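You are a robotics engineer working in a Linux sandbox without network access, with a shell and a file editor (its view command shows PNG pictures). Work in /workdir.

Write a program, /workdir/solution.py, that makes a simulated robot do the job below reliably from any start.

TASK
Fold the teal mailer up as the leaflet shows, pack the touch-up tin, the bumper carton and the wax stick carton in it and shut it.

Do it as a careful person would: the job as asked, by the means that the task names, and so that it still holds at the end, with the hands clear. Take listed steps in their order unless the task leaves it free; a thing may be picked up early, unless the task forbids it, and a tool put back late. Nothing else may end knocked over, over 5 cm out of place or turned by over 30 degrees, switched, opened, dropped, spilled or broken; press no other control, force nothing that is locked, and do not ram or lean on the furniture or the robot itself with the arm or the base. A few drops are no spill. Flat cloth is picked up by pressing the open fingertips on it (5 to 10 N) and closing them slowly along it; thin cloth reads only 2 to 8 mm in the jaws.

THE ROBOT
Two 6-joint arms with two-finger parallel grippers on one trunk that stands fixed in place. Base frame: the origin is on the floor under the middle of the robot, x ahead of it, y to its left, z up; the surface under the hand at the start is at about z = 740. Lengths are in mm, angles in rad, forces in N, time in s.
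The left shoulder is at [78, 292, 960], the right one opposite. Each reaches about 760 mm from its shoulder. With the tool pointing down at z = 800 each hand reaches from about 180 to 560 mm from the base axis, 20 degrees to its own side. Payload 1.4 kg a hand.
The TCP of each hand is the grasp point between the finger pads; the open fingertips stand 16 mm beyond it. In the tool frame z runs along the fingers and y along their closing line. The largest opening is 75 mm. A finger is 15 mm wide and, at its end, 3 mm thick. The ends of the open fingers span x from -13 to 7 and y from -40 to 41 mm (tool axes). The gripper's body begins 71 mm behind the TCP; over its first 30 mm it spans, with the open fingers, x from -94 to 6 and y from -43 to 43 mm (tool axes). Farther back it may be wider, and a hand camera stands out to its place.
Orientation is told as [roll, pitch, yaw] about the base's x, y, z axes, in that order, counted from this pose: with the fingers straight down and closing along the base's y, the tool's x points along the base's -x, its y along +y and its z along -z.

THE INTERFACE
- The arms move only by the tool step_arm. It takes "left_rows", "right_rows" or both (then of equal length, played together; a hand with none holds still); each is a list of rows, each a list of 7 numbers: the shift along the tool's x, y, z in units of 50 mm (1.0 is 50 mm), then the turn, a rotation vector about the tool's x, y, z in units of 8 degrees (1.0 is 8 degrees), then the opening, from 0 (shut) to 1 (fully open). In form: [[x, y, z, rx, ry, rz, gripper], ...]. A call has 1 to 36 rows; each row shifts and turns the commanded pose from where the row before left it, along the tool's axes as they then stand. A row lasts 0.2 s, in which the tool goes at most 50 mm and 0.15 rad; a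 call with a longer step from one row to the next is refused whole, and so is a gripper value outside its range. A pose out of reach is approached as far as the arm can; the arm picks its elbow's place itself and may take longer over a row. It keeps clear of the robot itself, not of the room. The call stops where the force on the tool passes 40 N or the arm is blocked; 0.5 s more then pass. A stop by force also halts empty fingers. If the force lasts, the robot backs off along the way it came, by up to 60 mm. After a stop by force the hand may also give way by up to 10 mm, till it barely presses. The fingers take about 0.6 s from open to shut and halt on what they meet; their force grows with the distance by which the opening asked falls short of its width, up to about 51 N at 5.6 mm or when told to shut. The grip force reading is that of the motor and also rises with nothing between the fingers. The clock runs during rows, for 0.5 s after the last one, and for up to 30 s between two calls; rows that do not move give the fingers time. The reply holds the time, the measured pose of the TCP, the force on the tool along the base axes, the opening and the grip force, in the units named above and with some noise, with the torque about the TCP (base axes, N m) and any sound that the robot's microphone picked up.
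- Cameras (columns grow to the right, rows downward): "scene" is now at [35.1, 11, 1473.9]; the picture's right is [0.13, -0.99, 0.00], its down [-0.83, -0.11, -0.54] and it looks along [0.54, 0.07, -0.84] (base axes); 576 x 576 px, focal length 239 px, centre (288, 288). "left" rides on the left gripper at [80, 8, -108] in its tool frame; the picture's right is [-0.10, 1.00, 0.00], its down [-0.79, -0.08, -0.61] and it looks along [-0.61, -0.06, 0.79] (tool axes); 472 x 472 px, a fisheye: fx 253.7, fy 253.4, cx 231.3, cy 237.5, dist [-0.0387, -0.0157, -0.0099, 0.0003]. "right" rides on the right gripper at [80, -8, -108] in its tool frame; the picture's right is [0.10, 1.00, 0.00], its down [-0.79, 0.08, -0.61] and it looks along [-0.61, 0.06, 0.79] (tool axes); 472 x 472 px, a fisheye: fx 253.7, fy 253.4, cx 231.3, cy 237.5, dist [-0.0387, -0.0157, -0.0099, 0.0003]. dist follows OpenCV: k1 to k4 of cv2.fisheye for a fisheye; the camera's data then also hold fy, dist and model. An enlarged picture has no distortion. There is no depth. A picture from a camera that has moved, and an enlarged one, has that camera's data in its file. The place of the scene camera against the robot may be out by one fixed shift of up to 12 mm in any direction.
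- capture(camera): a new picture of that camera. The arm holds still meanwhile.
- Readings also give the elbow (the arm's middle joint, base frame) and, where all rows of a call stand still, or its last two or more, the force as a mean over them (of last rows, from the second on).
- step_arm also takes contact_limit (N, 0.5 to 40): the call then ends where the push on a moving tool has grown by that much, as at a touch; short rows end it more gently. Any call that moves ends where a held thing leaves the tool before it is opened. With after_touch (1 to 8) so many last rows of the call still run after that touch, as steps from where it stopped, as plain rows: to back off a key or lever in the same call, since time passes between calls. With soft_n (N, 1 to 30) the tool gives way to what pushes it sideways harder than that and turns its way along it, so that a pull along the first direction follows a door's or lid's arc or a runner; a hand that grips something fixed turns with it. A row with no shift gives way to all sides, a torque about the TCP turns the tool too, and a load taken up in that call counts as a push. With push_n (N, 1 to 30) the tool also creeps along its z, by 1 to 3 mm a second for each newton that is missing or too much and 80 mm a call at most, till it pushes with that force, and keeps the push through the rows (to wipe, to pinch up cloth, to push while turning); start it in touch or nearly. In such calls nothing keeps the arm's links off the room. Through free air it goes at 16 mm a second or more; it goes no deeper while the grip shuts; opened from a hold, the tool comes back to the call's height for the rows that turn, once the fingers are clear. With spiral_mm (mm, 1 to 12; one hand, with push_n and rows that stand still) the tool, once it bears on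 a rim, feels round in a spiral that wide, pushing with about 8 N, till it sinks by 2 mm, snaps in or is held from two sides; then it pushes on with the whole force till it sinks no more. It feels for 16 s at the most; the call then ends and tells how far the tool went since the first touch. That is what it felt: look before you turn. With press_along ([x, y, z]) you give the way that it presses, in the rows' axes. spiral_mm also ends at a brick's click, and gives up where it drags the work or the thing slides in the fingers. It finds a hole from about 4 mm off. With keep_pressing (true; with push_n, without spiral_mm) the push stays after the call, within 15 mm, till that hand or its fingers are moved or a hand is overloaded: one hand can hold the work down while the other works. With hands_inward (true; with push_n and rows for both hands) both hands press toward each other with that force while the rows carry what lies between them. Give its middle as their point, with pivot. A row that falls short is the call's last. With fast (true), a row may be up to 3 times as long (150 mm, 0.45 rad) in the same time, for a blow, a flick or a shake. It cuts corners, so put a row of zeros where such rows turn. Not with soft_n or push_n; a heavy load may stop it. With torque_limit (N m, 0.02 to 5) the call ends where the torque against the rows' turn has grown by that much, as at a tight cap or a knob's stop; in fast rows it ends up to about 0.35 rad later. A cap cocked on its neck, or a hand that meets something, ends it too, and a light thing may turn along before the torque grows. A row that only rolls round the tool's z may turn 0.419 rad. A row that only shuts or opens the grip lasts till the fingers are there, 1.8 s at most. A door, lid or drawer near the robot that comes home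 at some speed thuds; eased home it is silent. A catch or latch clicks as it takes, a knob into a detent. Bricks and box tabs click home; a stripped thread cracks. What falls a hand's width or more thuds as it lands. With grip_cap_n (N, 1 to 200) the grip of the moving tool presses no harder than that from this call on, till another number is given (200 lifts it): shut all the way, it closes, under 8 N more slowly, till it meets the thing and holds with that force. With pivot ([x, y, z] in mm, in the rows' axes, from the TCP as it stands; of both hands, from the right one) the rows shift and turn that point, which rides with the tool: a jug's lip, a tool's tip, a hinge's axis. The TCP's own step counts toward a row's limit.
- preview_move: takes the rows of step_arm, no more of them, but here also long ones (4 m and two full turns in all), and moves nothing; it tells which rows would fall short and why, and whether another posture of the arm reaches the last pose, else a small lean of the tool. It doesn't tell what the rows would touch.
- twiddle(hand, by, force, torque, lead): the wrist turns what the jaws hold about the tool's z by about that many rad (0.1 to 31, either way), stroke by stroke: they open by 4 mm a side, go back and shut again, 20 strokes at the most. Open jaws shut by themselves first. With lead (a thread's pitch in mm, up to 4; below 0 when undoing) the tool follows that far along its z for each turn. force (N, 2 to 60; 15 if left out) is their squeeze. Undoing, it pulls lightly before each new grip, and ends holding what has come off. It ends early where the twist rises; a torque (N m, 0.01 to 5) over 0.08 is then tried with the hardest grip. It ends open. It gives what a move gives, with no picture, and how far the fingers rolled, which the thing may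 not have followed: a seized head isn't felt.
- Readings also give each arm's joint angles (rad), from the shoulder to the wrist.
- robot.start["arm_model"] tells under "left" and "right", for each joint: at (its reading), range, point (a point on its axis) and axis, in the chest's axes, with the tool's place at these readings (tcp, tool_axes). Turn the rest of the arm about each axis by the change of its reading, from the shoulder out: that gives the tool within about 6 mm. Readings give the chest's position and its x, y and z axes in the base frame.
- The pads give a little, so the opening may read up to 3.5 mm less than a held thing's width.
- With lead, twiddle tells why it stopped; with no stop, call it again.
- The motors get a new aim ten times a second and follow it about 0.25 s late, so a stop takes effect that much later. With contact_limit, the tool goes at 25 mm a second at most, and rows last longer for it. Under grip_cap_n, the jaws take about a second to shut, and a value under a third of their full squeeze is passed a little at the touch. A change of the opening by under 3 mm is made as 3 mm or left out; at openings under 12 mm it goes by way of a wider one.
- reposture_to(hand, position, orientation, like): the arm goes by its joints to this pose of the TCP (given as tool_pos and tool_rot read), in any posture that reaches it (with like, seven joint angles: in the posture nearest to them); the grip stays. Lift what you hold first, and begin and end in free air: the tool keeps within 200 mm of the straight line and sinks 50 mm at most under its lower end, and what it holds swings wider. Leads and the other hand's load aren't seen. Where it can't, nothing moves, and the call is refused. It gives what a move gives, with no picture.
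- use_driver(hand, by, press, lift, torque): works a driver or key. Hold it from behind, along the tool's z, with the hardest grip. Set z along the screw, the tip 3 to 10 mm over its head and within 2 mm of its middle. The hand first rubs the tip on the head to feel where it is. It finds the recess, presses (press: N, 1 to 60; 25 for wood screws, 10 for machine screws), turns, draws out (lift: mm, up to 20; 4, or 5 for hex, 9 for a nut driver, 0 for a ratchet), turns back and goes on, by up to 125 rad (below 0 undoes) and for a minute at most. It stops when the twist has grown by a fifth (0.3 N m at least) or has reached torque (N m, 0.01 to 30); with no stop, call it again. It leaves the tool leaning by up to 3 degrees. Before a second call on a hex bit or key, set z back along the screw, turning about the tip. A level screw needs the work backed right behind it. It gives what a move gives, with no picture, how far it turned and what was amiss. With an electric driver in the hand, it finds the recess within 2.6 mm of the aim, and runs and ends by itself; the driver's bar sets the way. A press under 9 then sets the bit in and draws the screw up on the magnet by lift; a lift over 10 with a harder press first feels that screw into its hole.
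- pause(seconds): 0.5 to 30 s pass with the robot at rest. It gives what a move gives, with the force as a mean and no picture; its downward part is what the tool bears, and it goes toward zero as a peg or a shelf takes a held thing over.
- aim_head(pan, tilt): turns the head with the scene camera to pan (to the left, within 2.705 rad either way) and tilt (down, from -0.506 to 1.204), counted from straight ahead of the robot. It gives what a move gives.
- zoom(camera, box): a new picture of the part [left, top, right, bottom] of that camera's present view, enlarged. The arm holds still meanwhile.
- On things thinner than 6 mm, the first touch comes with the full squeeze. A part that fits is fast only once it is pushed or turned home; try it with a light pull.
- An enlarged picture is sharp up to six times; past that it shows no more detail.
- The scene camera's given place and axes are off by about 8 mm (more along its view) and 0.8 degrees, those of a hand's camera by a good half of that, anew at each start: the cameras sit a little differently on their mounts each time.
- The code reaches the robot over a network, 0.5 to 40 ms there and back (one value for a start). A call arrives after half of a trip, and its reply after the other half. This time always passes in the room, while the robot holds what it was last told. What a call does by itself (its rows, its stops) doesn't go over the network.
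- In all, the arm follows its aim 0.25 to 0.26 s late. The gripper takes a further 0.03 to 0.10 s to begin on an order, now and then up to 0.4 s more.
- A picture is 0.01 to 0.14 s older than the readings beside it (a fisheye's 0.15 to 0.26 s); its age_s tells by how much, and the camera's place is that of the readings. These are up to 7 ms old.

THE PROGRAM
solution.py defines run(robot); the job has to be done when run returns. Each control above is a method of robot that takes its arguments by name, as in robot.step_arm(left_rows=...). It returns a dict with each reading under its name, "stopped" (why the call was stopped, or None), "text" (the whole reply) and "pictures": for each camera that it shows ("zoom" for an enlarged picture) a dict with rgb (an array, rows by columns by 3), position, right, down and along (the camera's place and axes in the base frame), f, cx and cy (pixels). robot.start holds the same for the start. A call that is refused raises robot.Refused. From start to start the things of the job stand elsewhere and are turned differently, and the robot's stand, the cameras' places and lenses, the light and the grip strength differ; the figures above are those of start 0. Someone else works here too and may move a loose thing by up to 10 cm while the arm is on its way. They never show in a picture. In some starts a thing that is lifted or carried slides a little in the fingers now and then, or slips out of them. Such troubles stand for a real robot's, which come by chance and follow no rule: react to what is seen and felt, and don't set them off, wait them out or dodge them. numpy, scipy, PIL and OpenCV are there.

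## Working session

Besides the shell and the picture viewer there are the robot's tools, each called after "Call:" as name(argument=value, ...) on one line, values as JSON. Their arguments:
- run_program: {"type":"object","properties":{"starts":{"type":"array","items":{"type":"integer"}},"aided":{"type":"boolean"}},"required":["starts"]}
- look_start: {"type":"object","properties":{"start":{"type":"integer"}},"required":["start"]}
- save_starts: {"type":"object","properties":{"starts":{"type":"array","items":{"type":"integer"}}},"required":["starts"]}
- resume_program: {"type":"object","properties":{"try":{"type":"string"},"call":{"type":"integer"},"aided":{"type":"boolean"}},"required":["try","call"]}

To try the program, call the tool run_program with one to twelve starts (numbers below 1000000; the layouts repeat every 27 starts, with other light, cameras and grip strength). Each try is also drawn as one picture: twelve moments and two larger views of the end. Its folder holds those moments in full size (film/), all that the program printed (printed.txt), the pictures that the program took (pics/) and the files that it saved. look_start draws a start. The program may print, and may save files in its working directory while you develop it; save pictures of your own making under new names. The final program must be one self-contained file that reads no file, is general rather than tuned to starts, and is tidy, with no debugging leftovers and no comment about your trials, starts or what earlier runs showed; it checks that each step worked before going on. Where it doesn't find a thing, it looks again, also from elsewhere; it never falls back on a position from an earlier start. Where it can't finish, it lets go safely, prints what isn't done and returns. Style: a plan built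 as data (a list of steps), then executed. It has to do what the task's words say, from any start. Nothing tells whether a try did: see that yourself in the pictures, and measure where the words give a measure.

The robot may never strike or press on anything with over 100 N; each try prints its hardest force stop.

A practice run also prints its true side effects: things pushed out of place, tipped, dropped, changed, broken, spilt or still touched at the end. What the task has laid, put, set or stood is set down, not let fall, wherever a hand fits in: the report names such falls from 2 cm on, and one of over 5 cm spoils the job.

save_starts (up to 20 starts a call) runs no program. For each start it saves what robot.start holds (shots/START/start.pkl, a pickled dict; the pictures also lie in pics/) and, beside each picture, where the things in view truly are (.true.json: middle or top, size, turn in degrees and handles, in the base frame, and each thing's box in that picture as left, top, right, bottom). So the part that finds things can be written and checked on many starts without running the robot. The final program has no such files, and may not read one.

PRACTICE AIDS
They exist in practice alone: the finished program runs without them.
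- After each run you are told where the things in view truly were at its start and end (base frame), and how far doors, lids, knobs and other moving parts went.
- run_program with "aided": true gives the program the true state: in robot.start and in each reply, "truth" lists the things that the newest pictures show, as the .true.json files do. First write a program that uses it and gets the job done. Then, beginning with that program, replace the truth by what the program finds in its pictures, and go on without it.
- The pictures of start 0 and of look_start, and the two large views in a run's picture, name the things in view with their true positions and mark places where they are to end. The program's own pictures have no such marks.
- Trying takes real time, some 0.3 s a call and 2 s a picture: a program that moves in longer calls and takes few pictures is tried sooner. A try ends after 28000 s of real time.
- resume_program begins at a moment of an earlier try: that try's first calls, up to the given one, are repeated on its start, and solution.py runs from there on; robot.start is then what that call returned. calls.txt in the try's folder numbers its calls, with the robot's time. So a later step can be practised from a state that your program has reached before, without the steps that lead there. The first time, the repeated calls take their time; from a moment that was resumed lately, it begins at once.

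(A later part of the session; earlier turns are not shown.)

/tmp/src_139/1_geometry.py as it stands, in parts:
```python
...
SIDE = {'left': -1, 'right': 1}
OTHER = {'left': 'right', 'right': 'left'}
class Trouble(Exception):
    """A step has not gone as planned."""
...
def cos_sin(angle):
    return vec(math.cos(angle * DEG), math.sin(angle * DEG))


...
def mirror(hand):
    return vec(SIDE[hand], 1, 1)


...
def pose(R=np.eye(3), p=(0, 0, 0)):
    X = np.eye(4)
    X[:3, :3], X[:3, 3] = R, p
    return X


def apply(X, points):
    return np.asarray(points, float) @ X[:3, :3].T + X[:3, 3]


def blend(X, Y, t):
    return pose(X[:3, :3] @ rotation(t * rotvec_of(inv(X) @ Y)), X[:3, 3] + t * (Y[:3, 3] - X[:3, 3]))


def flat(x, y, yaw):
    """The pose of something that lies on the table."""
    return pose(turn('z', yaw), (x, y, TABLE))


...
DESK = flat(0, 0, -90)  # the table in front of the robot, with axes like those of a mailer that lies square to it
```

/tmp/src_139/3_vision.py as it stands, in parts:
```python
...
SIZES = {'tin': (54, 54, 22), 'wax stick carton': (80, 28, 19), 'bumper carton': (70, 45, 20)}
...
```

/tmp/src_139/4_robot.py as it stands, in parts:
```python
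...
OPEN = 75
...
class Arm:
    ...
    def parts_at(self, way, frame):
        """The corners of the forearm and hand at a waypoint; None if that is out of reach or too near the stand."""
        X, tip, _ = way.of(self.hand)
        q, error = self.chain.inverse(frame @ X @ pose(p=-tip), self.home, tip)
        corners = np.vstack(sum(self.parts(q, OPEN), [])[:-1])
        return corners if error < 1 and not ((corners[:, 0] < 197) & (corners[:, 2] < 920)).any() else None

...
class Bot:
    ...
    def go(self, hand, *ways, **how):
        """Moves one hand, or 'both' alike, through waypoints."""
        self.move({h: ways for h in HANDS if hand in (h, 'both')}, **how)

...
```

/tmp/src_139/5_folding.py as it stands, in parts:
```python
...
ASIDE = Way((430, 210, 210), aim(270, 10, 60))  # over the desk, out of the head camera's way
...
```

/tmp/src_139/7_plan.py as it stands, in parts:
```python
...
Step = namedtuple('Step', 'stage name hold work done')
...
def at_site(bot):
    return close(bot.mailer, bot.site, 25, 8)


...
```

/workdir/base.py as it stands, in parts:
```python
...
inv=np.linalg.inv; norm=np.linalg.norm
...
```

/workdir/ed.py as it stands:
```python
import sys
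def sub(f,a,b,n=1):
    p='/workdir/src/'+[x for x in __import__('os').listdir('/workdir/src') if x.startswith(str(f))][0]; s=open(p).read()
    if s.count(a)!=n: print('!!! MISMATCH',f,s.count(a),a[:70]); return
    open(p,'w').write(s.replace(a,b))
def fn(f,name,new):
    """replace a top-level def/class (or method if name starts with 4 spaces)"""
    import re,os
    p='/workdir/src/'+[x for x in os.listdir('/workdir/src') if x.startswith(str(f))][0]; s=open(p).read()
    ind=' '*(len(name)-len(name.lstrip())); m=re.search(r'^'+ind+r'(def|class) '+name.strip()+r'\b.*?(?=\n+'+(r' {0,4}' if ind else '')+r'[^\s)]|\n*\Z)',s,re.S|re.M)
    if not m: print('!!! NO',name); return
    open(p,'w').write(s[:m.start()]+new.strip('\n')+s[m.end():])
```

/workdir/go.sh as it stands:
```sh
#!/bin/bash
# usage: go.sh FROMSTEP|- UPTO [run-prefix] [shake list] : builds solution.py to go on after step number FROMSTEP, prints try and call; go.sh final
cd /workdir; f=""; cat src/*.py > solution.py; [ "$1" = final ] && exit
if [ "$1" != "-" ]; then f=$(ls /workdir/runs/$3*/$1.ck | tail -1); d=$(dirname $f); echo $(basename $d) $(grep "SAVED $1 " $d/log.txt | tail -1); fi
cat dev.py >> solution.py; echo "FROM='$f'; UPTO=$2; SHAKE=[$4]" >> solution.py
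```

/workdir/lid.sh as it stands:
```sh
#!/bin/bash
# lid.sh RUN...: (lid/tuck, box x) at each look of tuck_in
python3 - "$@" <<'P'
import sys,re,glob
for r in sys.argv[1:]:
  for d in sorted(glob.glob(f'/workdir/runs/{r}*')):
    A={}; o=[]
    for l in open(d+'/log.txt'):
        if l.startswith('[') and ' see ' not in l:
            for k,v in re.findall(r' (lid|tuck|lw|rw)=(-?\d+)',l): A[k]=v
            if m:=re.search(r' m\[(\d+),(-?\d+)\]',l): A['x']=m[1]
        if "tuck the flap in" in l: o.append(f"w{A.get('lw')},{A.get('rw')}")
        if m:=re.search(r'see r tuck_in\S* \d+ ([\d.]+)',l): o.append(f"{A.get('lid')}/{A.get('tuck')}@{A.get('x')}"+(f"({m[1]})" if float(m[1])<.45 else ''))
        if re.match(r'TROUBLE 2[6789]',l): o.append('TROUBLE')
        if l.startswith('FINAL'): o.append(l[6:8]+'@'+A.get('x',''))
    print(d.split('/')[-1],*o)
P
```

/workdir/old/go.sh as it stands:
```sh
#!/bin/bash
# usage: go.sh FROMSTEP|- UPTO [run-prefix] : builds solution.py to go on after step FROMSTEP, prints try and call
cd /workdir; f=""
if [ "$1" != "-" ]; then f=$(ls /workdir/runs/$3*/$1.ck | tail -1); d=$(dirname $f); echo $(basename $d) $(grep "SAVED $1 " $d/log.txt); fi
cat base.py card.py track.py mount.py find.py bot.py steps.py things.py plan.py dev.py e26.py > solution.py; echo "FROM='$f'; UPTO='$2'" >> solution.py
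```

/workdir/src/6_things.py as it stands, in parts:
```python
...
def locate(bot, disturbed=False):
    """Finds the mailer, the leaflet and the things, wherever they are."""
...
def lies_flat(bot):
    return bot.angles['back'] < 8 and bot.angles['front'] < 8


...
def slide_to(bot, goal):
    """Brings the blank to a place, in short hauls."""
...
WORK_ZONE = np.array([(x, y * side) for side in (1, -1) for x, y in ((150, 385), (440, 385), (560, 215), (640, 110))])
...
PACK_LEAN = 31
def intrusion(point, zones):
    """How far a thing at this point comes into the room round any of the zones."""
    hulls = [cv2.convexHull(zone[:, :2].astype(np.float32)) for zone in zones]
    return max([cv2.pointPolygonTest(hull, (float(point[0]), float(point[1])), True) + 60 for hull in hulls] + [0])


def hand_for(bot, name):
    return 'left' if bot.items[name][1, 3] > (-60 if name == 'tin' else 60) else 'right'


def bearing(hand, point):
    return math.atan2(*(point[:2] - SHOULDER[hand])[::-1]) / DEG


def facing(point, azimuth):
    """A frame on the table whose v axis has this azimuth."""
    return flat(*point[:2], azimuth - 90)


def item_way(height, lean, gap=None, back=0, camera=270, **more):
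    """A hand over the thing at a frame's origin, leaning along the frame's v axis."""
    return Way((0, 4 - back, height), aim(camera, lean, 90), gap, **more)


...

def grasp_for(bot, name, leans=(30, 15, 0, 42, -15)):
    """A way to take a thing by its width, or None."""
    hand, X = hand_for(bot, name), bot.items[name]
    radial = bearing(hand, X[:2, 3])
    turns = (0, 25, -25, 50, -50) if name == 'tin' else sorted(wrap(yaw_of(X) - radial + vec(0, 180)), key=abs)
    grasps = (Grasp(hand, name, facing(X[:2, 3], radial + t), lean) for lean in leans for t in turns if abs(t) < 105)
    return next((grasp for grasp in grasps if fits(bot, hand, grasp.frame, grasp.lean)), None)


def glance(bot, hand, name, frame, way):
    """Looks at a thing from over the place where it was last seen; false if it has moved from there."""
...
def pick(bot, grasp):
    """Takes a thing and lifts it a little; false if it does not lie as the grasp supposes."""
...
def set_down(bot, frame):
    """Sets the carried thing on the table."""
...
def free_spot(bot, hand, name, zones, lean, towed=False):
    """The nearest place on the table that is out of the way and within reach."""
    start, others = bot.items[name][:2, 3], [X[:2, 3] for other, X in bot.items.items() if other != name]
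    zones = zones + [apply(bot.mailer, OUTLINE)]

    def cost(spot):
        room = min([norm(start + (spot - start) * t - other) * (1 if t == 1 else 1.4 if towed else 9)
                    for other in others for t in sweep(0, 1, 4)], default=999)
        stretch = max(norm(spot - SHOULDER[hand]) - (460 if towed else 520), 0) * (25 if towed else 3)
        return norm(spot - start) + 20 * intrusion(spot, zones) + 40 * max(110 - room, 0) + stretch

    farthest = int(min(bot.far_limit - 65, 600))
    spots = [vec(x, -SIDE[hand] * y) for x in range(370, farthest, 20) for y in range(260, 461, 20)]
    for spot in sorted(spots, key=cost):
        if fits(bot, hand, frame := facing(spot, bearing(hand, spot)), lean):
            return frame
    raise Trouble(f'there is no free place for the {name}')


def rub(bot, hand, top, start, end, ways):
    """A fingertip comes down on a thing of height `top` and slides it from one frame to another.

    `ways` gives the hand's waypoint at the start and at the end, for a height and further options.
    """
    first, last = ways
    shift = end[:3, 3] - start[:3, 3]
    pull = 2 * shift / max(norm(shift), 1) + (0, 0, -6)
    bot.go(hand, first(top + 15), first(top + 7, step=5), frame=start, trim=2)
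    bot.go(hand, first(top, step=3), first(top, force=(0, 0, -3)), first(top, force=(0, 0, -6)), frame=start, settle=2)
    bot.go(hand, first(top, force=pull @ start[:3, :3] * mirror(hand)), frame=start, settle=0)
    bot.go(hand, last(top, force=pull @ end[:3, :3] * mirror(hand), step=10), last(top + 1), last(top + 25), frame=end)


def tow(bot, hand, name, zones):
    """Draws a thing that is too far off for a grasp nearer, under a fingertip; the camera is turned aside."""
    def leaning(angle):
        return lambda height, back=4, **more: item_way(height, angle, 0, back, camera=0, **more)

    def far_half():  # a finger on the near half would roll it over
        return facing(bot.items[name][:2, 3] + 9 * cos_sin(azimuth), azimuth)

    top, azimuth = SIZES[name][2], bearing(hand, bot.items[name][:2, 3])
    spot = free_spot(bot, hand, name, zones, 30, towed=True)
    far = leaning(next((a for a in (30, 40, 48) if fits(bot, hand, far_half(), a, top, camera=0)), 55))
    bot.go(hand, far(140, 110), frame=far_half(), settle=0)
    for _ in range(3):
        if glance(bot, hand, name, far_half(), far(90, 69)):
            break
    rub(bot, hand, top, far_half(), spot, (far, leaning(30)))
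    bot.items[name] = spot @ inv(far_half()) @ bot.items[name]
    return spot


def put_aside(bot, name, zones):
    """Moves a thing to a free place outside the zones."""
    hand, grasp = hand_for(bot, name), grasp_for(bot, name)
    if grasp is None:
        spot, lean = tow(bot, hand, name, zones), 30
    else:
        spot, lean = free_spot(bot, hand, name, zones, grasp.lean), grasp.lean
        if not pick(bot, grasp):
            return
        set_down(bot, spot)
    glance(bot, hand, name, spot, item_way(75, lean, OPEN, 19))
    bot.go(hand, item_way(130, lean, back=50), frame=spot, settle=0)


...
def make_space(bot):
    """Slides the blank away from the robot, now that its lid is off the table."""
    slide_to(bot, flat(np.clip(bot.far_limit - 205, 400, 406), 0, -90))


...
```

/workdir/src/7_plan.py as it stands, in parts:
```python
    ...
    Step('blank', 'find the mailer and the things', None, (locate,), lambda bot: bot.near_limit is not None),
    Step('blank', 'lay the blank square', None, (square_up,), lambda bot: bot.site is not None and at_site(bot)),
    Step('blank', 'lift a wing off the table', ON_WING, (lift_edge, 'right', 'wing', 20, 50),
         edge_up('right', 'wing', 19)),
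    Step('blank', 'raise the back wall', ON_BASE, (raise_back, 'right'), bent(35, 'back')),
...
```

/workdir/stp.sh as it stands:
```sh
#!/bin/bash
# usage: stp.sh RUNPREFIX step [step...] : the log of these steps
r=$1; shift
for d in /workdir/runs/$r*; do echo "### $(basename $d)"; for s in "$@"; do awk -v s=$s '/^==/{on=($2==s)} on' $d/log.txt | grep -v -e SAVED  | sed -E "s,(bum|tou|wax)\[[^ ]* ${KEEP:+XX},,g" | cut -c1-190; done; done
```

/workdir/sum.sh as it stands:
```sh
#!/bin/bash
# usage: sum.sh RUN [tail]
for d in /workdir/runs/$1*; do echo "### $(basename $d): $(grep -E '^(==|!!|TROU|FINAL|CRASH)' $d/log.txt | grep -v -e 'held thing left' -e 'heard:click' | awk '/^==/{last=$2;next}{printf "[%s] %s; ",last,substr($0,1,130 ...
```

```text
truly, parts that move: teal mailer left front ear turns from 90 (shut) to 0 (open) degrees: -0 at the start, -78.2 to 158.2 on the way, 89.5 at the end; teal mailer front wall turns from 90 (shut) to 0 (open) degrees: 0 at the start, 0 to 162.7 on the way, 89.4 at the end; teal mailer left outer wall turns from 90 (shut) to 0 (open) degrees: -0 at the start, -3.6 to 90.4 on the way, 89.7 at the end; teal mailer left wall top turns from 90 (shut) to 0 (open) degrees: 0 at the start, -0.8 to 99 on the way, 80.8 at the end; teal mailer left inner wall turns from 90 (shut) to 0 (open) degrees: 0 at the start, 0 to 104.9 on the way, 98.5 at the end; teal mailer left back ear turns from 90 (shut) to 0 (open) degrees: 0 at the start, -78.6 to 153.7 on the way, 89.5 at the end; teal mailer back wall turns from 90 (shut) to 0 (open) degrees: -0 at the start, -0 to 162.5 on the way, 90.9 at the end; teal mailer right front ear turns from 90 (shut) to 0 (open) degrees: -0 at the start, -78.2 to 163.2 on the way, 89.5 at the end

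start 130: the program ran to its end; ended at 1079 s after 625 calls; force stops 0; side effects: none; picture: runs/139_start130/film.png
truly, at the start (base frame, mm): teal mailer middle [393.0, -101.0, 741.0], turned -78.0 degrees; touch-up tin middle [611.0, 172.0, 751.0], turned -11.0 degrees; teal mailer inside top [396.0, -100.0, 743.0], turned -78.0 degrees; bumper carton middle [514.0, -396.0, 750.0], turned -78.0 degrees; wax stick carton middle [601.0, -294.0, 749.0], turned 129.0 degrees; teal mailer left front ear middle [279.0, 3.0, 741.0], turned to -0.0 degrees (shut 90.0, open 0.0); teal mailer left wall top middle [356.0, 71.0, 741.0], turned to 0.0 degrees (shut 90.0, open 0.0); teal mailer left outer wall middle [364.0, 34.0, 741.0], turned to -0.0 degrees (shut 90.0, open 0.0); teal mailer left inner wall middle [349.0, 108.0, 741.0], turned to 0.0 degrees (shut 90.0, open 0.0); teal mailer front wall middle [304.0, -119.0, 741.0], turned to 0.0 degrees (shut 90.0, open 0.0); teal mailer left back ear middle [455.0, 40.0, 741.0], turned to 0.0 degrees (shut 90.0, open 0.0); teal mailer back wall middle [482.0, -82.0, 741.0], turned to -0.0 degrees (shut 90.0, open 0.0); teal mailer left lid wing middle [545.0, 51.0, 741.0], turned to 0.0 degrees (shut 90.0, open 0.0); teal mailer right front ear middle [331.0, -242.0, 741.0], turned to -0.0 degrees (shut 90.0, open 0.0); teal mailer right inner wall middle [436.0, -309.0, 741.0], turned to 0.0 degrees (shut 90.0, open 0.0); teal mailer right outer wall middle [421.0, -236.0, 741.0], turned to -0.0 degrees (shut 90.0, open 0.0)
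truly, at the end (base frame, mm): teal mailer middle [412.0, -5.0, 741.0], turned -91.0 degrees; touch-up tin middle [413.0, 50.0, 754.0], turned 2.0 degrees; teal mailer inside top [416.0, -5.0, 743.0], turned -91.0 degrees; bumper carton middle [412.0, -14.0, 753.0], turned -1.0 degrees; wax stick carton middle [413.0, -71.0, 752.0], turned 180.0 degrees; teal mailer right wall top middle [410.0, -105.0, 811.0], turned to 80.7 degrees (shut 90.0, open 0.0); teal mailer right front ear middle [378.0, -104.0, 775.0], turned to 89.5 degrees (shut 90.0, open 0.0); teal mailer left wall top middle [415.0, 96.0, 811.0], turned to 80.6 degrees (shut 90.0, open 0.0); teal mailer left front ear middle [383.0, 96.0, 775.0], turned to 89.5 degrees (shut 90.0, open 0.0); teal mailer right outer wall middle [410.0, -108.0, 776.0], turned to 89.7 degrees (shut 90.0, open 0.0); teal mailer right inner wall middle [410.0, -101.0, 778.0], turned to 98.7 degrees (shut 90.0, open 0.0); teal mailer left outer wall middle [415.0, 99.0, 776.0], turned to 89.7 degrees (shut 90.0, open 0.0); teal mailer right lid wing middle [412.0, -93.0, 783.0], turned to 99.0 degrees (shut 90.0, open 0.0); teal mailer left inner wall middle [415.0, 92.0, 778.0], turned to 98.7 degrees (shut 90.0, open 0.0); teal mailer left lid wing middle [416.0, 85.0, 783.0], turned to 94.9 degrees (shut 90.0, open 0.0)
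truly, parts that move: teal mailer left front ear turns from 90 (shut) to 0 (open) degrees: -0 at the start, -77.2 to 159.1 on the way, 89.5 at the end; teal mailer left wall top turns from 90 (shut) to 0 (open) degrees: 0 at the start, -0.7 to 99.1 on the way, 80.6 at the end; teal mailer left outer wall turns from 90 (shut) to 0 (open) degrees: -0 at the start, -3.6 to 90.4 on the way, 89.7 at the end; teal mailer left inner wall turns from 90 (shut) to 0 (open) degrees: 0 at the start, 0 to 108.7 on the way, 98.7 at the end; teal mailer front wall turns from 90 (shut) to 0 (open) degrees: 0 at the start, 0 to 162.4 on the way, 89.3 at the end; teal mailer left back ear turns from 90 (shut) to 0 (open) degrees: 0 at the start, -76.7 to 151.6 on the way, 89.5 at the end; teal mailer back wall turns from 90 (shut) to 0 (open) degrees: -0 at the start, -0 to 161.9 on the way, 90.9 at the end; teal mailer left lid wing turns from 90 (shut) to 0 (open) degrees: 0 at the start, 0 to 165.7 on the way, 94.9 at the end

start 124: the program ran to its end; ended at 1067 s after 622 calls; force stops 0; side effects: none; picture: runs/139_start124/film.png
truly, at the start (base frame, mm): teal mailer middle [328.0, -144.0, 741.0], turned -65.0 degrees; touch-up tin middle [466.0, 159.0, 751.0], turned -12.0 degrees; teal mailer inside top [332.0, -143.0, 743.0], turned -65.0 degrees; bumper carton middle [490.0, -431.0, 750.0], turned -93.0 degrees; wax stick carton middle [641.0, -254.0, 749.0], turned 66.0 degrees; teal mailer left wall top middle [253.0, 15.0, 741.0], turned to 0.0 degrees (shut 90.0, open 0.0); teal mailer left outer wall middle [269.0, -19.0, 741.0], turned to -0.0 degrees (shut 90.0, open 0.0); teal mailer left inner wall middle [237.0, 48.0, 741.0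], turned to 0.0 degrees (shut 90.0, open 0.0); teal mailer left back ear middle [356.0, 7.0, 741.0], turned to 0.0 degrees (shut 90.0, open 0.0); teal mailer right front ear middle [301.0, -296.0, 741.0], turned to -0.0 degrees (shut 90.0, open 0.0); teal mailer left front ear middle [194.0, -70.0, 741.0], turned to -0.0 degrees (shut 90.0, open 0.0); teal mailer front wall middle [246.0, -183.0, 741.0], turned to 0.0 degrees (shut 90.0, open 0.0); teal mailer right outer wall middle [387.0, -269.0, 741.0], turned to -0.0 degrees (shut 90.0, open 0.0); teal mailer left lid wing middle [441.0, 39.0, 741.0], turned to 0.0 degrees (shut 90.0, open 0.0); teal mailer right wall top middle [404.0, -303.0, 741.0], turned to 0.0 degrees (shut 90.0, open 0.0); teal mailer back wall middle [411.0, -105.0, 741.0], turned to -0.0 degrees (shut 90.0, open 0.0)
truly, at the end (base frame, mm): teal mailer middle [411.0, -6.0, 741.0], turned -94.0 degrees; touch-up tin middle [418.0, 49.0, 754.0], turned 4.0 degrees; teal mailer inside top [415.0, -6.0, 743.0], turned -94.0 degrees; bumper carton middle [412.0, -14.0, 753.0], turned -4.0 degrees; wax stick carton middle [409.0, -70.0, 752.0], turned -4.0 degrees; teal mailer right wall top middle [404.0, -106.0, 811.0], turned to 81.2 degrees (shut 90.0, open 0.0); teal mailer left front ear middle [387.0, 97.0, 775.0], turned to 89.5 degrees (shut 90.0, open 0.0); teal mailer left wall top middle [418.0, 94.0, 811.0], turned to 80.6 degrees (shut 90.0, open 0.0); teal mailer right outer wall middle [403.0, -109.0, 776.0], turned to 89.7 degrees (shut 90.0, open 0.0); teal mailer left outer wall middle [419.0, 98.0, 776.0], turned to 89.7 degrees (shut 90.0, open 0.0); teal mailer right inner wall middle [404.0, -102.0, 778.0], turned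 to 98.1 degrees (shut 90.0, open 0.0); teal mailer left inner wall middle [418.0, 91.0, 778.0], turned to 98.7 degrees (shut 90.0, open 0.0); teal mailer right lid wing middle [406.0, -94.0, 783.0], turned to 98.5 degrees (shut 90.0, open 0.0); teal mailer left lid wing middle [419.0, 83.0, 783.0], turned to 96.8 degrees (shut 90.0, open 0.0)
truly, parts that move: teal mailer left wall top turns from 90 (shut) to 0 (open) degrees: 0 at the start, -1.6 to 98.8 on the way, 80.6 at the end; teal mailer left outer wall turns from 90 (shut) to 0 (open) degrees: -0 at the start, -3.5 to 90.5 on the way, 89.7 at the end; teal mailer left inner wall turns from 90 (shut) to 0 (open) degrees: 0 at the start, 0 to 109.3 on the way, 98.7 at the end; teal mailer left back ear turns from 90 (shut) to 0 (open) degrees: 0 at the start, -78.5 to 154.8 on the way, 89.5 at the end; teal mailer right front ear turns from 90 (shut) to 0 (open) degrees: -0 at the start, -77.8 to 156.9 on the way, 89.5 at the end; teal mailer left front ear turns from 90 (shut) to 0 (open) degrees: -0 at the start, -77.8 to 162.7 on the way, 89.5 at the end; teal mailer front wall turns from 90 (shut) to 0 (open) degrees: 0 at the start, 0 to 162.6 on the way, 89.4 at the end; teal mailer right outer wall turns from 90 (shut) to 0 (open) degrees: -0 at the start, -0.3 to 90.4 on the way, 89.7 at the end

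start 125: the program ran to its end; ended at 993 s after 587 calls; force stops 0; side effects: none; picture: runs/139_start125/film.png
truly, at the start (base frame, mm): teal mailer middle [399.0, -69.0, 741.0], turned -78.0 degrees; touch-up tin middle [659.0, 185.0, 751.0], turned -17.0 degrees; teal mailer inside top [403.0, -68.0, 743.0], turned -78.0 degrees; bumper carton middle [330.0, -364.0, 750.0], turned -5.0 degrees; wax stick carton middle [627.0, -228.0, 749.0], turned 156.0 degrees; teal mailer left front ear middle [286.0, 35.0, 741.0], turned to -0.0 degrees (shut 90.0, open 0.0); teal mailer right front ear middle [337.0, -210.0, 741.0], turned to -0.0 degrees (shut 90.0, open 0.0); teal mailer left outer wall middle [371.0, 66.0, 741.0], turned to -0.0 degrees (shut 90.0, open 0.0); teal mailer front wall middle [310.0, -87.0, 741.0], turned to 0.0 degrees (shut 90.0, open 0.0); teal mailer left wall top middle [363.0, 103.0, 741.0], turned to 0.0 degrees (shut 90.0, open 0.0); teal mailer left inner wall middle [356.0, 140.0, 741.0], turned to 0.0 degrees (shut 90.0, open 0.0); teal mailer right outer wall middle [427.0, -204.0, 741.0], turned to -0.0 degrees (shut 90.0, open 0.0); teal mailer right wall top middle [435.0, -241.0, 741.0], turned to 0.0 degrees (shut 90.0, open 0.0); teal mailer left back ear middle [461.0, 72.0, 741.0], turned to 0.0 degrees (shut 90.0, open 0.0); teal mailer right inner wall middle [443.0, -277.0, 741.0], turned to 0.0 degrees (shut 90.0, open 0.0); teal mailer back wall middle [488.0, -50.0, 741.0], turned to -0.0 degrees (shut 90.0, open 0.0)
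truly, at the end (base frame, mm): teal mailer middle [465.0, 4.0, 798.0], turned -85.0 degrees; teal mailer inside top [467.0, 4.0, 794.0], turned -85.0 degrees; wax stick carton middle [492.0, -296.0, 749.0], turned 149.0 degrees
truly, parts that move: teal mailer left front ear turns from 90 (shut) to 0 (open) degrees: -0 at the start, -77.1 to 158.1 on the way, 89.5 at the end; teal mailer right front ear turns from 90 (shut) to 0 (open) degrees: -0 at the start, -77.1 to 157.3 on the way, 89.5 at the end; teal mailer left outer wall turns from 90 (shut) to 0 (open) degrees: -0 at the start, -3.2 to 90.4 on the way, 89.7 at the end; teal mailer front wall turns from 90 (shut) to 0 (open) degrees: 0 at the start, 0 to 162.4 on the way, 89.4 at the end; teal mailer left wall top turns from 90 (shut) to 0 (open) degrees: 0 at the start, -0.8 to 99.4 on the way, 80.8 at the end; teal mailer left inner wall turns from 90 (shut) to 0 (open) degrees: 0 at the start, 0 to 109.7 on the way, 98.5 at the end; teal mailer right outer wall turns from 90 (shut) to 0 (open) degrees: -0 at the start, -0 to 90.4 on the way, 89.7 at the end; teal mailer right wall top turns from 90 (shut) to 0 (open) degrees: 0 at the start, -0.2 to 99.3 on the way, 79.9 at the end
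Trouble in the step "pack the wax stick carton": the mailer is not as expected.
Trouble in the step "pack the wax stick carton": the mailer is not to be seen.
Trouble in the step "pack the wax stick carton": the mailer is not to be seen.
Trouble in the step "pack the wax stick carton": the mailer is not to be seen.
```

```bash
cd /workdir; ./sum.sh 139; ./lid.sh 139; for d in runs/139_*; do grep -B3 -A4 'rub:9' $d/log.txt | grep -E 'find|rub:9|rub:11' | sed "s,^,$(basename $d) ," ; done | cut -c1-170
```

```text
### 139_start107: [29] FINAL ok lid~89 lt=81 lw=96 lid=92 rt=81 rw=99 tuck=88; last: 29
### 139_start108: [29] FINAL ok lid~90 lt=80 lw=95 lid=92 rt=81 rw=97 tuck=88; last: 29
### 139_start109: [1] TROUBLE 1 the wax stick carton is gone from its place; [24] !! 490  the right forearm leant on something, up to 6 N:; [24] !! 491  the right forearm leant on something, up to 11 N:; [24] !! 492  the right forearm leant on something, up to 14 N:; [24] !! 493 stopped in row 7 (right hand): the arm was blocked (forearm on something outside) the right forearm leant on something, up ; [24] TROUBLE 24 a hand was held up; [24] !! 494  the right forearm leant on something, up to 7 N:; [24] !! 495  the right forearm leant on something, up to 6 N:; [24] !! 496  the right forearm leant on something, up to 5 N:; [24] !! 527  the right forearm leant on something, up to 7 N:; [24] !! 528  the right forearm leant on something, up to 11 N:; [24] !! 529  the right forearm leant on something, up to 13 N:; [24] !! 530  the right forearm leant on something, up to 15 N:; [24] !! 531 stopped in row 1 (right hand): the arm was blocked (forearm on something outside) the right forearm leant on something, up ; [24] TROUBLE 24 a hand was held up; [24] !! 532  the right forearm leant on something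, up to 7 N:; [24] !! 533  the right forearm leant on something, up to 6 N:; [24] !! 534  the right forearm leant on something, up to 6 N:; [24] !! 569 stopped in row 1 (right hand): the arm was blocked (hand on something outside); [24] TROUBLE 24 a hand was held up; [24] FINAL UNDONE pack the wax stick carton lid~-8 lt=81 lw=1 lid=0 rt=81 rw=-20 tuck=1; last: 24
### 139_start110: [29] FINAL ok lid~89 lt=81 lw=95 lid=92 rt=80 rw=99 tuck=88; last: 29
### 139_start111: [29] FINAL ok lid~88 lt=81 lw=97 lid=92 rt=80 rw=99 tuck=88; last: 29
### 139_start112: [29] FINAL ok lid~88 lt=81 lw=96 lid=92 rt=81 rw=99 tuck=88; last: 29
### 139_start113: [29] FINAL ok lid~88 lt=82 lw=97 lid=92 rt=80 rw=99 tuck=88; last: 29
### 139_start114: [29] FINAL ok lid~88 lt=81 lw=96 lid=92 rt=80 rw=98 tuck=88; last: 29
### 139_start124: [29] FINAL ok lid~88 lt=81 lw=97 lid=92 rt=81 rw=98 tuck=88; last: 29
### 139_start125: [24] TROUBLE 24 the mailer is not as expected; [24] FINAL UNDONE pack the wax stick carton lid~-0 lt=81 lw=0 lid=0 rt=80 rw=2 tuck=-0; last: 24
### 139_start129: [29] FINAL ok lid~88 lt=81 lw=94 lid=92 rt=81 rw=98 tuck=88; last: 29
### 139_start130: [29] FINAL ok lid~89 lt=81 lw=95 lid=92 rt=81 rw=99 tuck=88; last: 29
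139_start107 w96,99 3/84@405 8/109@405 20/114@408 34/114@408 49/114@408(0.43) 67/105@414 ok@407
139_start108 w95,98 2/86@407 7/110@408 20/115@408 33/115@408 46/115@408 65/107@413 ok@406
139_start109 UN@419
139_start110 w95,99 3/86@411 7/110@411 18/115@411 29/115@411 42/115@411 53/115@412 68/107@416 ok@409
139_start111 w97,99 2/87@412 8/113@412 16/115@412 26/115@413 43/110@415 59/107@424 69/104@433 ok@429
139_start112 w96,99 3/84@390 8/106@390 20/114@390 33/114@390 47/114@390 65/109@394 ok@387
139_start113 w97,99 2/87@407 8/109@407 20/115@407 32/115@407 46/115@407 64/106@413 ok@405
139_start114 w96,98 2/88@404 5/109@405 18/115@405 32/115@405 47/115@406(0.42) 64/106@414 ok@405
139_start124 w97,99 3/83@408 8/106@408 22/115@408 36/115@408 50/115@410(0.32) 67/105@418 ok@411
139_start125 UN@465
139_start129 w94,98 4/83@396 8/109@396 19/115@396 32/115@396 47/113@396 63/107@402 ok@396
139_start130 w95,99 4/82@404 11/106@404 24/115@405 38/115@405 50/115@410 67/105@418 ok@412
139_start109 [75] find wax (array([ 718.7, -113.8]), 83) [714, -113, 749]85
139_start109 [79] rub:9 wax[715,-113,751]84t8 | r [115,733,21] e[3,6,2] g0
139_start109 [82] rub:11 wax[708,-117,749]86 | r [419,378,46] e[-1,8,2] g0
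139_start109 [84] find wax False [708, -117, 749]86
139_start109 [493] rub:9 bum[415,-5,756]-179t4 lid=-16 m[413,4]-89t4 rw=-12 tou[416,55,757]-70t4 | r [126,730,49] e[0,0,0] g0
139_start109 [530] rub:9 back=91 bum[409,-5,753]180 lid=-28 m[408,4]-90 rw=-11 tou[411,55,754]-71 | r [121,727,39] e[7,7,20] g0
139_start109 [565] find wax (array([ 709. , -112.8]), -94) [708, -117, 749]86
139_start109 [568] rub:9 wax[709,-117,749]85 | r [108,719,21] e[-2,1,2] g0
139_start124 [64] find wax (array([ 650.8, -249.1]), 67) [641, -254, 749]66
139_start124 [68] rub:9 wax[642,-255,749]66 | r [249,659,20] e[1,-1,1] g0
139_start124 [71] rub:11 wax[350,-435,749]36 | r [440,374,47] e[0,4,3] g0
139_start124 [73] find wax (array([ 360., -438.]), 36) [350, -435, 749]36
139_start125 [454] find wax (array([ 624.9, -234.6]), -24) [627, -228, 749]156
139_start125 [457] rub:9 wax[628,-228,749]156 | r [234,636,17] e[0,3,-2] g0
139_start125 [459] rub:11 wax[502,-292,749]150 | r [299,517,48] e[-1,7,4] g0
139_start125 [461] find wax (array([ 502.5, -298.9]), -31) [502, -292, 749]150
139_start129 [53] find wax (array([ 655.1, -384.6]), 97) [647, -384, 749]-83
139_start129 [57] rub:9 wax[648,-384,749]-83 | r [385,663,18] e[0,-1,-1] g0
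139_start129 [59] rub:11 wax[474,-415,749]-92 | r [422,495,51] e[2,5,7] g0
139_start129 [61] find wax (array([ 481.3, -417.9]), 87) [474, -415, 749]-92
139_start130 [483] find wax (array([ 596. , -296.3]), 129) [601, -294, 749]129
139_start130 [487] rub:9  | r [293,605,16] e[-3,0,-3] g0
139_start130 [489] rub:11 wax[504,-301,749]128 | r [300,513,48] e[0,3,4] g0
139_start130 [491] find wax (array([ 500.5, -303.6]), 128) [504, -301, 749]128
```

```bash
cd /workdir && KEEP=1 ./stp.sh 139_start125 24 | head -40;  KEEP=1 ./stp.sh 139_start125 1 | tail -22;  KEEP=1 ./stp.sh 139_start109 1 | sed -n '/\[7[0-9]\]/,$p' | head -50
```

```text
### 139_start125
== 24 pack the wax stick carton
[451] change_hold:6  | l [233,-33,189] e[3,-3,-1] g63 | r [232,-30,189] e[2,0,-1] g54
[452] tow:11  | r [244,523,128] e[0,-7,-12] g0
[453] glance:2 bum[410,-9,762]5t10 m[408,0]-85t10 rw=-10 tou[413,55,762]-1t10 | r [237,582,106] e[-2,11,16] g0
[454] find wax (array([ 624.9, -234.6]), -24) [627, -228, 749]156
[456] rub:8 bum[525,2,753]-175t180 lid=0 m[465,4]-85t89 rw=2 tou[473,65,770]-80t89 | r [233,634,25] e[0,0,-1] g0
[457] rub:9 wax[628,-228,749]156 | r [234,636,17] e[0,3,-2] g0
[458] rub:10  | r [235,636,17] e[1,2,-2] g0
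[459] rub:11 wax[502,-292,749]150 | r [299,517,48] e[-1,7,4] g0
[460] glance:2  | r [299,498,74] e[-1,3,-1] g75
[461] find wax (array([ 502.5, -298.9]), -31) [502, -292, 749]150
[462] put_aside:11  | r [299,469,131] e[-1,5,1] g75
[463] pick:3  | r [272,465,128] e[-3,2,-2] g75
[464] glance:2  | r [289,490,72] e[-2,0,-3] g75
[465] find wax (array([ 500.7, -300.3]), 149) [502, -292, 749]150
[466] glance:2  | r [297,491,32] e[0,-5,-6] g75
[467] find wax (array([ 500.1, -300.7]), 149) [502, -292, 749]150
[469] pick:10  | r [303,503,5] e[0,0,0] g54
[470] pick:12 wax[502,-292,750]150 | r [304,504,6] e[1,1,1] g28
[471] pick:14 wax[501,-293,786]150 | r [304,503,42] e[1,0,-3] g28
[472] put_in:20 wax[376,-212,785]-179t1 | r [215,-24,41] e[0,-4,-4] g28
[473] put_in:22 wax[396,-39,844]-178t12 | r [42,-1,100] e[-1,-1,0] g28
[474] see r put_in:24 1 0.0 REJECTED [0. 0. 0.] rw:-2/2
[475] see r put_in:24 3 0.01 REJECTED [0. 0. 0.] rw:-2/2
TROUBLE 24 the mailer is not as expected
RECOVER
[476] withdraw:6  | l [232,365,189] e[1,-3,-1] g75
[477] withdraw:8  | l [287,368,284] e[1,-1,0] g75
[478] withdraw:8 wax[338,-19,937]-178t12 | r [23,344,194] e[-2,0,1] g28
[479] let_go:11 wax[500,-295,871]150 | r [305,503,126] e[2,0,-4] g28
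!! 480 stopped in row 5 (right hand): the held thing left the tool
[481] set_down:3 wax[492,-296,749]149 | r [305,499,37] e[2,-5,-8] g0
[482] let_go:16  | l [430,209,210] e[0,-1,0] g75
[484] let_go:16  | r [431,211,212] e[1,1,2] g0
[486] survey:2  | l [430,210,210] e[0,0,0] g75 | r [431,211,211] e[1,1,1] g0
[489] locate_mailer:12  | l [156,379,179] e[0,-1,-1] g75 | r [242,379,179] e[-2,-1,-1] g75
[491] see l locate_mailer:17 39 0.1 REJECTED [0. 0. 0.] rw:-2/2
[491] see r locate_mailer:17 34 0.16 REJECTED [0. 0. 0.] rw:-2/2
rescan lid:-0>-6/0 lw:0>-24/0 rw:-2>-2/2
[41] find bum (array([ 328.4, -371.6]), -6) [330, -364, 750]-5
[42] glance:2  | r [370,323,36] e[-1,0,-2] g75
[43] find bum (array([ 328. , -371.4]), 174) [330, -364, 750]-5
[45] pick:10  | r [373,332,7] e[2,0,2] g71
[46] pick:12 bum[331,-365,751]-5 | r [375,332,8] e[3,0,3] g44
[47] pick:14 bum[329,-364,790]-5 | r [374,331,46] e[3,-1,1] g44
[48] set_down:3 bum[374,-453,789]-27t1 | r [466,372,45] e[4,-1,0] g44
[49] set_down:5 bum[370,-450,752]-27t4 | r [464,369,10] e[2,-5,6] g44
[50] set_down:6 bum[370,-451,750]-27 | r [463,369,11] e[1,-5,7] g65
[51] set_down:8  | r [460,363,39] e[3,-2,-1] g65
[52] glance:2  | r [455,353,75] e[1,-4,0] g75
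[53] find bum (array([ 365.8, -461.8]), -28) [370, -451, 750]-27
[54] put_aside:11  | r [442,330,130] e[3,1,0] g75
[55] survey:2  | l [431,211,214] e[1,1,4] g0 | r [430,209,212] e[0,-1,2] g75
[58] locate_mailer:12  | l [199,260,177] e[0,0,-3] g75 | r [200,260,179] e[-1,0,-1] g75
[60] see l locate_mailer:17 245 1.0  [ 3.  -0.5  1.1]
[60] see r locate_mailer:17 250 0.99  [ 3.7 -1.6  0. ]
[62] see l locate_mailer:17 244 0.99  [1.9 0.4 0.4]
[62] see r locate_mailer:17 252 1.0  [ 1.  -0.1  0.1]
[62] find wax (array([ 627.8, -235.7]), -25) [627, -228, 749]156
[62] find bum (array([ 366.8, -457.9]), -27) [370, -451, 750]-27
[62] find tin (array([662.3, 177.1]), 4) [659, 185, 751]-17
[70] find bum (array([ 488.8, -420.6]), 164) [485, -414, 750]165
[71] put_aside:11  | r [408,448,133] e[0,3,3] g74
[72] clear:8  | l [430,206,207] e[0,-4,-3] g74
[73] tow:11  | r [141,625,140] e[-1,-2,0] g0
[74] glance:2  | r [132,667,92] e[1,1,2] g0
[75] find wax (array([ 718.7, -113.8]), 83) [714, -113, 749]85
[78] rub:8  | r [115,727,24] e[4,0,-2] g0
[79] rub:9 wax[715,-113,751]84t8 | r [115,733,21] e[3,6,2] g0
[80] rub:10 wax[716,-113,752]84t11 | r [116,734,21] e[4,7,2] g0
[82] rub:11 wax[708,-117,749]86 | r [419,378,46] e[-1,8,2] g0
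[83] glance:2  | r [416,357,76] e[1,1,1] g75
[84] find wax False [708, -117, 749]86
TROUBLE 1 the wax stick carton is gone from its place
RECOVER
[85] withdraw:6  | l [431,204,206] e[1,-1,0] g74
[86] withdraw:8  | l [419,189,316] e[-2,0,3] g74
[87] withdraw:6  | r [417,357,77] e[1,-1,1] g75
[88] withdraw:8  | r [394,308,172] e[-2,3,1] g75
[89] let_go:16  | l [430,210,211] e[0,0,1] g74
[91] let_go:16  | r [430,209,208] e[0,-1,-2] g75
[93] survey:2  | l [430,210,211] e[0,0,1] g74 | r [430,209,208] e[0,-1,-2] g75
[96] locate_mailer:12  | l [199,259,176] e[0,-1,-4] g74 | r [200,261,179] e[-1,1,-1] g75
[98] see l locate_mailer:17 239 1.0  [ 2.6 -1.4  1. ]
[98] see r locate_mailer:17 244 1.0  [ 1.7 -1.9  0.4]
[100] see l locate_mailer:17 240 1.0  [0.6 0.2 0.3]
[100] see r locate_mailer:17 244 1.0  [ 0.1 -0.4  0.4]
[100] find bum (array([ 485.3, -420.1]), 166) [485, -414, 750]165
[100] find tin (array([571.5, 310.1]), 2) [567, 316, 751]-68
[100] find wax (array([ 712.1, -124.4]), 85) [708, -117, 749]86
[101] change_hold:6  | l [232,-29,187] e[2,1,-3] g74 | r [232,-29,189] e[2,1,-1] g75
recovered
```

View /workdir/runs/139_start125/film.png

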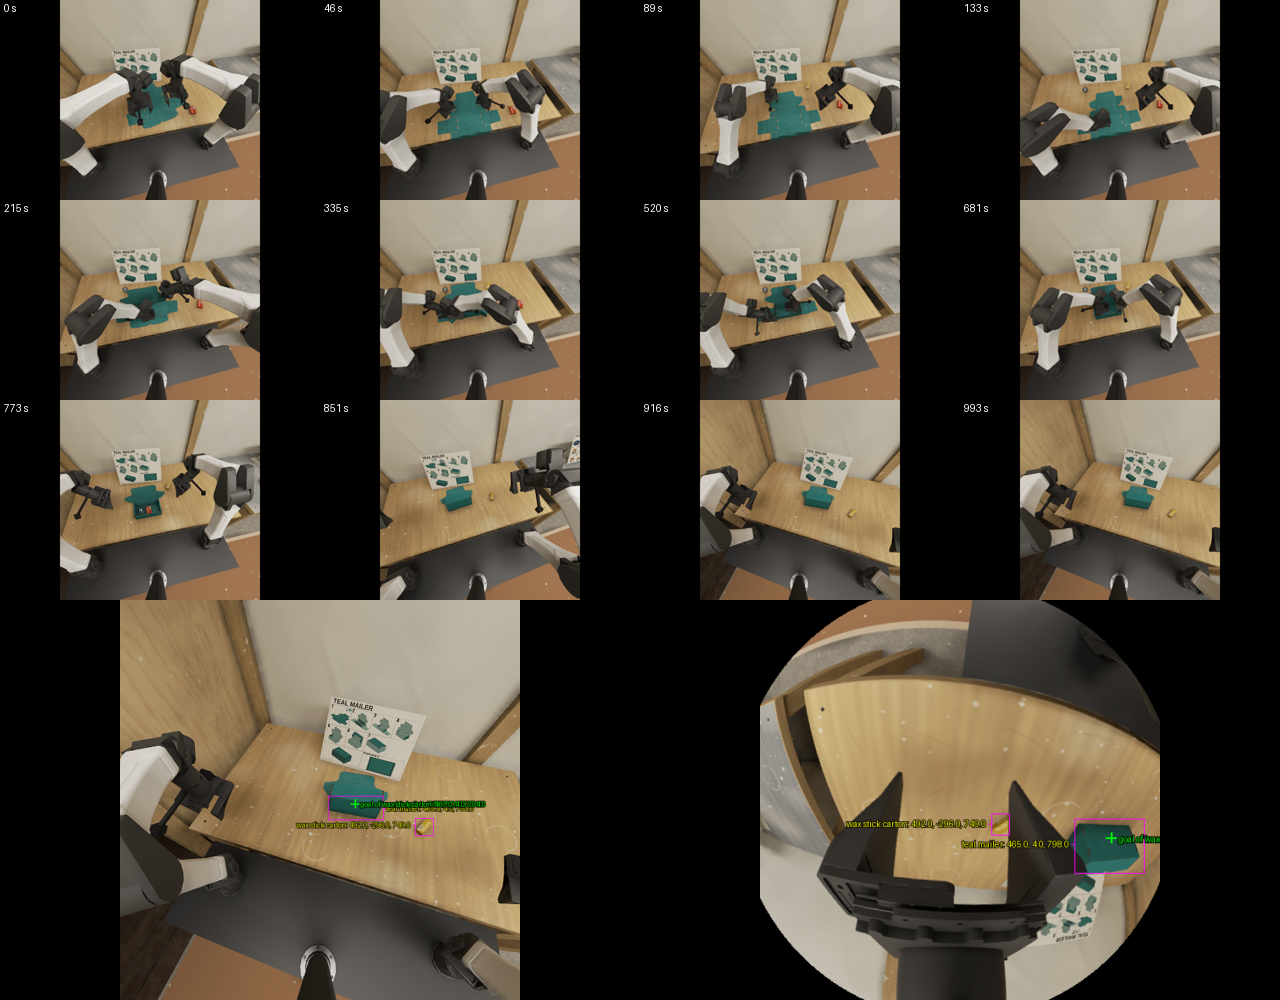

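```bash
cd /workdir && cat > /tmp/e.py <<'E'
from ed import *
fn(6, 'fits', '''def box_site(bot):
    return flat(np.clip(bot.far_limit - 205, 400, 406), 0, -90)


def fits(bot, hand, frame, lean, height=5, camera=270, box=None):
    """Whether a hand can come down at a frame, clear of the robot and of the mailer that stands, or will, at `box`."""
    box = bot.mailer if box is None and not lies_flat(bot) else box
    for z in (height, 75):
        corners = bot.arms[hand].parts_at(item_way(z, lean, back=z / 4, camera=camera), frame)
        if corners is None or box is not None and (
                np.abs(apply(inv(box), corners) - (0, 20, 150)) < (175, 100, 180)).all(1).any():
            return False
    return True
''')
sub(6, "def grasp_for(bot, name, leans=(30, 15, 0, 42, -15)):", "def grasp_for(bot, name, leans=(30, 15, 0, 42, -15), box=None):")
sub(6, "if fits(bot, hand, grasp.frame, grasp.lean)), None)", "if fits(bot, hand, grasp.frame, grasp.lean, box=box)), None)")
sub(6, '''        if fits(bot, hand, frame := facing(spot, bearing(hand, spot)), lean):
''', '''        frame = facing(spot, bearing(hand, spot))
        if fits(bot, hand, frame, lean) and fits(bot, hand, frame, PACK_LEAN, box=box_site(bot)):
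''')
fn(6, 'tow', '''def tow(bot, hand, name, zones):
    """Draws a thing that is too far off for a grasp nearer, under a fingertip."""
    def leaning(angle):
        return lambda height, back=4, **more: item_way(height, angle, 0, back, camera, **more)

    def far_half(azimuth):  # a finger on the near half would roll it over
        return facing(bot.items[name][:2, 3] + 6 * cos_sin(azimuth), azimuth)

    top, radial = SIZES[name][2], bearing(hand, bot.items[name][:2, 3])
    options = [(radial + SIDE[hand] * aside, lean, camera) for aside in (0, 20, 40)
               for lean, camera in ((30, 0), (40, 0), (48, 0), (40, 270), (48, 270))]
    options = [(azimuth, lean, camera) for azimuth, lean, camera in options
               if fits(bot, hand, far_half(azimuth), lean, top, camera)] + [(radial, 55, 0)] * lies_flat(bot)
    if not options:
        raise Trouble(f'the {name} is out of reach')
    (azimuth, lean, camera), spot = options[0], free_spot(bot, hand, name, zones, 30, towed=True)
    far = leaning(lean)
    bot.go(hand, ASIDE, frame=DESK, settle=0)
    bot.go(hand, far(140, 110), frame=far_half(azimuth), settle=0)
    for _ in range(3):
        if glance(bot, hand, name, far_half(azimuth), far(90, 66)):
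            break
    rub(bot, hand, top, far_half(azimuth), spot, (far, leaning(30)))
    bot.go(hand, leaning(30)(130, 50), frame=spot, settle=0)
''')
fn(6, 'put_aside', '''def put_aside(bot, name, zones):
    """Moves a thing to a free place outside the zones."""
    hand, grasp = hand_for(bot, name), grasp_for(bot, name)
    bot.go(OTHER[hand], ASIDE, frame=DESK, settle=0)
    if grasp is None:
        tow(bot, hand, name, zones)
        return locate(bot)
    spot = free_spot(bot, hand, name, zones, grasp.lean)
    if pick(bot, grasp):
        set_down(bot, spot)
        glance(bot, hand, name, spot, item_way(75, grasp.lean, OPEN, 19))
        bot.go(hand, item_way(130, grasp.lean, back=50), frame=spot, settle=0)
''')
fn(6, 'clear', '''def misplaced(bot, zones, fetch=False):
    """The things that lie in the zones, the deepest first, and with `fetch` those that could not be packed from there."""
    depth = {name: intrusion(X[:2, 3], zones) for name, X in bot.items.items()}
    return [name for name in sorted(depth, key=depth.get, reverse=True)
            if depth[name] > 15 or fetch and grasp_for(bot, name, (PACK_LEAN,), box_site(bot)) is None]


def clear(bot, zones, fetch=False):
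    """Moves the misplaced things aside, until a fresh look shows none."""
    moved = False
    for _ in range(14):
        if names := misplaced(bot, zones, fetch):
            put_aside(bot, names[0], zones + [WORK_ZONE])
        elif moved:
            locate(bot)
        else:
            return
        moved = bool(names)
    raise Trouble('a thing stays in the way')
''')
sub(6, "    slide_to(bot, flat(np.clip(bot.far_limit - 205, 400, 406), 0, -90))", "    slide_to(bot, box_site(bot))")
sub(7, '''    Step('blank', 'lay the blank square', None, (square_up,), lambda bot: bot.site is not None and at_site(bot)),
''', '''    Step('blank', 'lay the blank square', None, (square_up,),
         lambda bot: bot.site is not None and at_site(bot) and not misplaced(bot, [WORK_ZONE], fetch=True)),
''')
sub(6, '''    bot.go(hand, last(top, force=pull @ end[:3, :3] * mirror(hand), step=10), last(top + 1), last(top + 25), frame=end)
''', '''    for t in (.05, .1, .2, .3, .5):
        X = blend(start, end, t); w = first(top, force=pull @ X[:3, :3] * mirror(hand), step=10); w.R = blend(pose(w.R), pose(last(0).R), t)[:3, :3]
        bot.go(hand, w, frame=X, settle=0)
    bot.go(hand, last(top, force=pull @ end[:3, :3] * mirror(hand), step=10), last(top + 1), last(top + 25), frame=end)
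''')
E
PYTHONPATH=/workdir python3 /tmp/e.py; ./go.sh - 1
```

```text
(no output)
```

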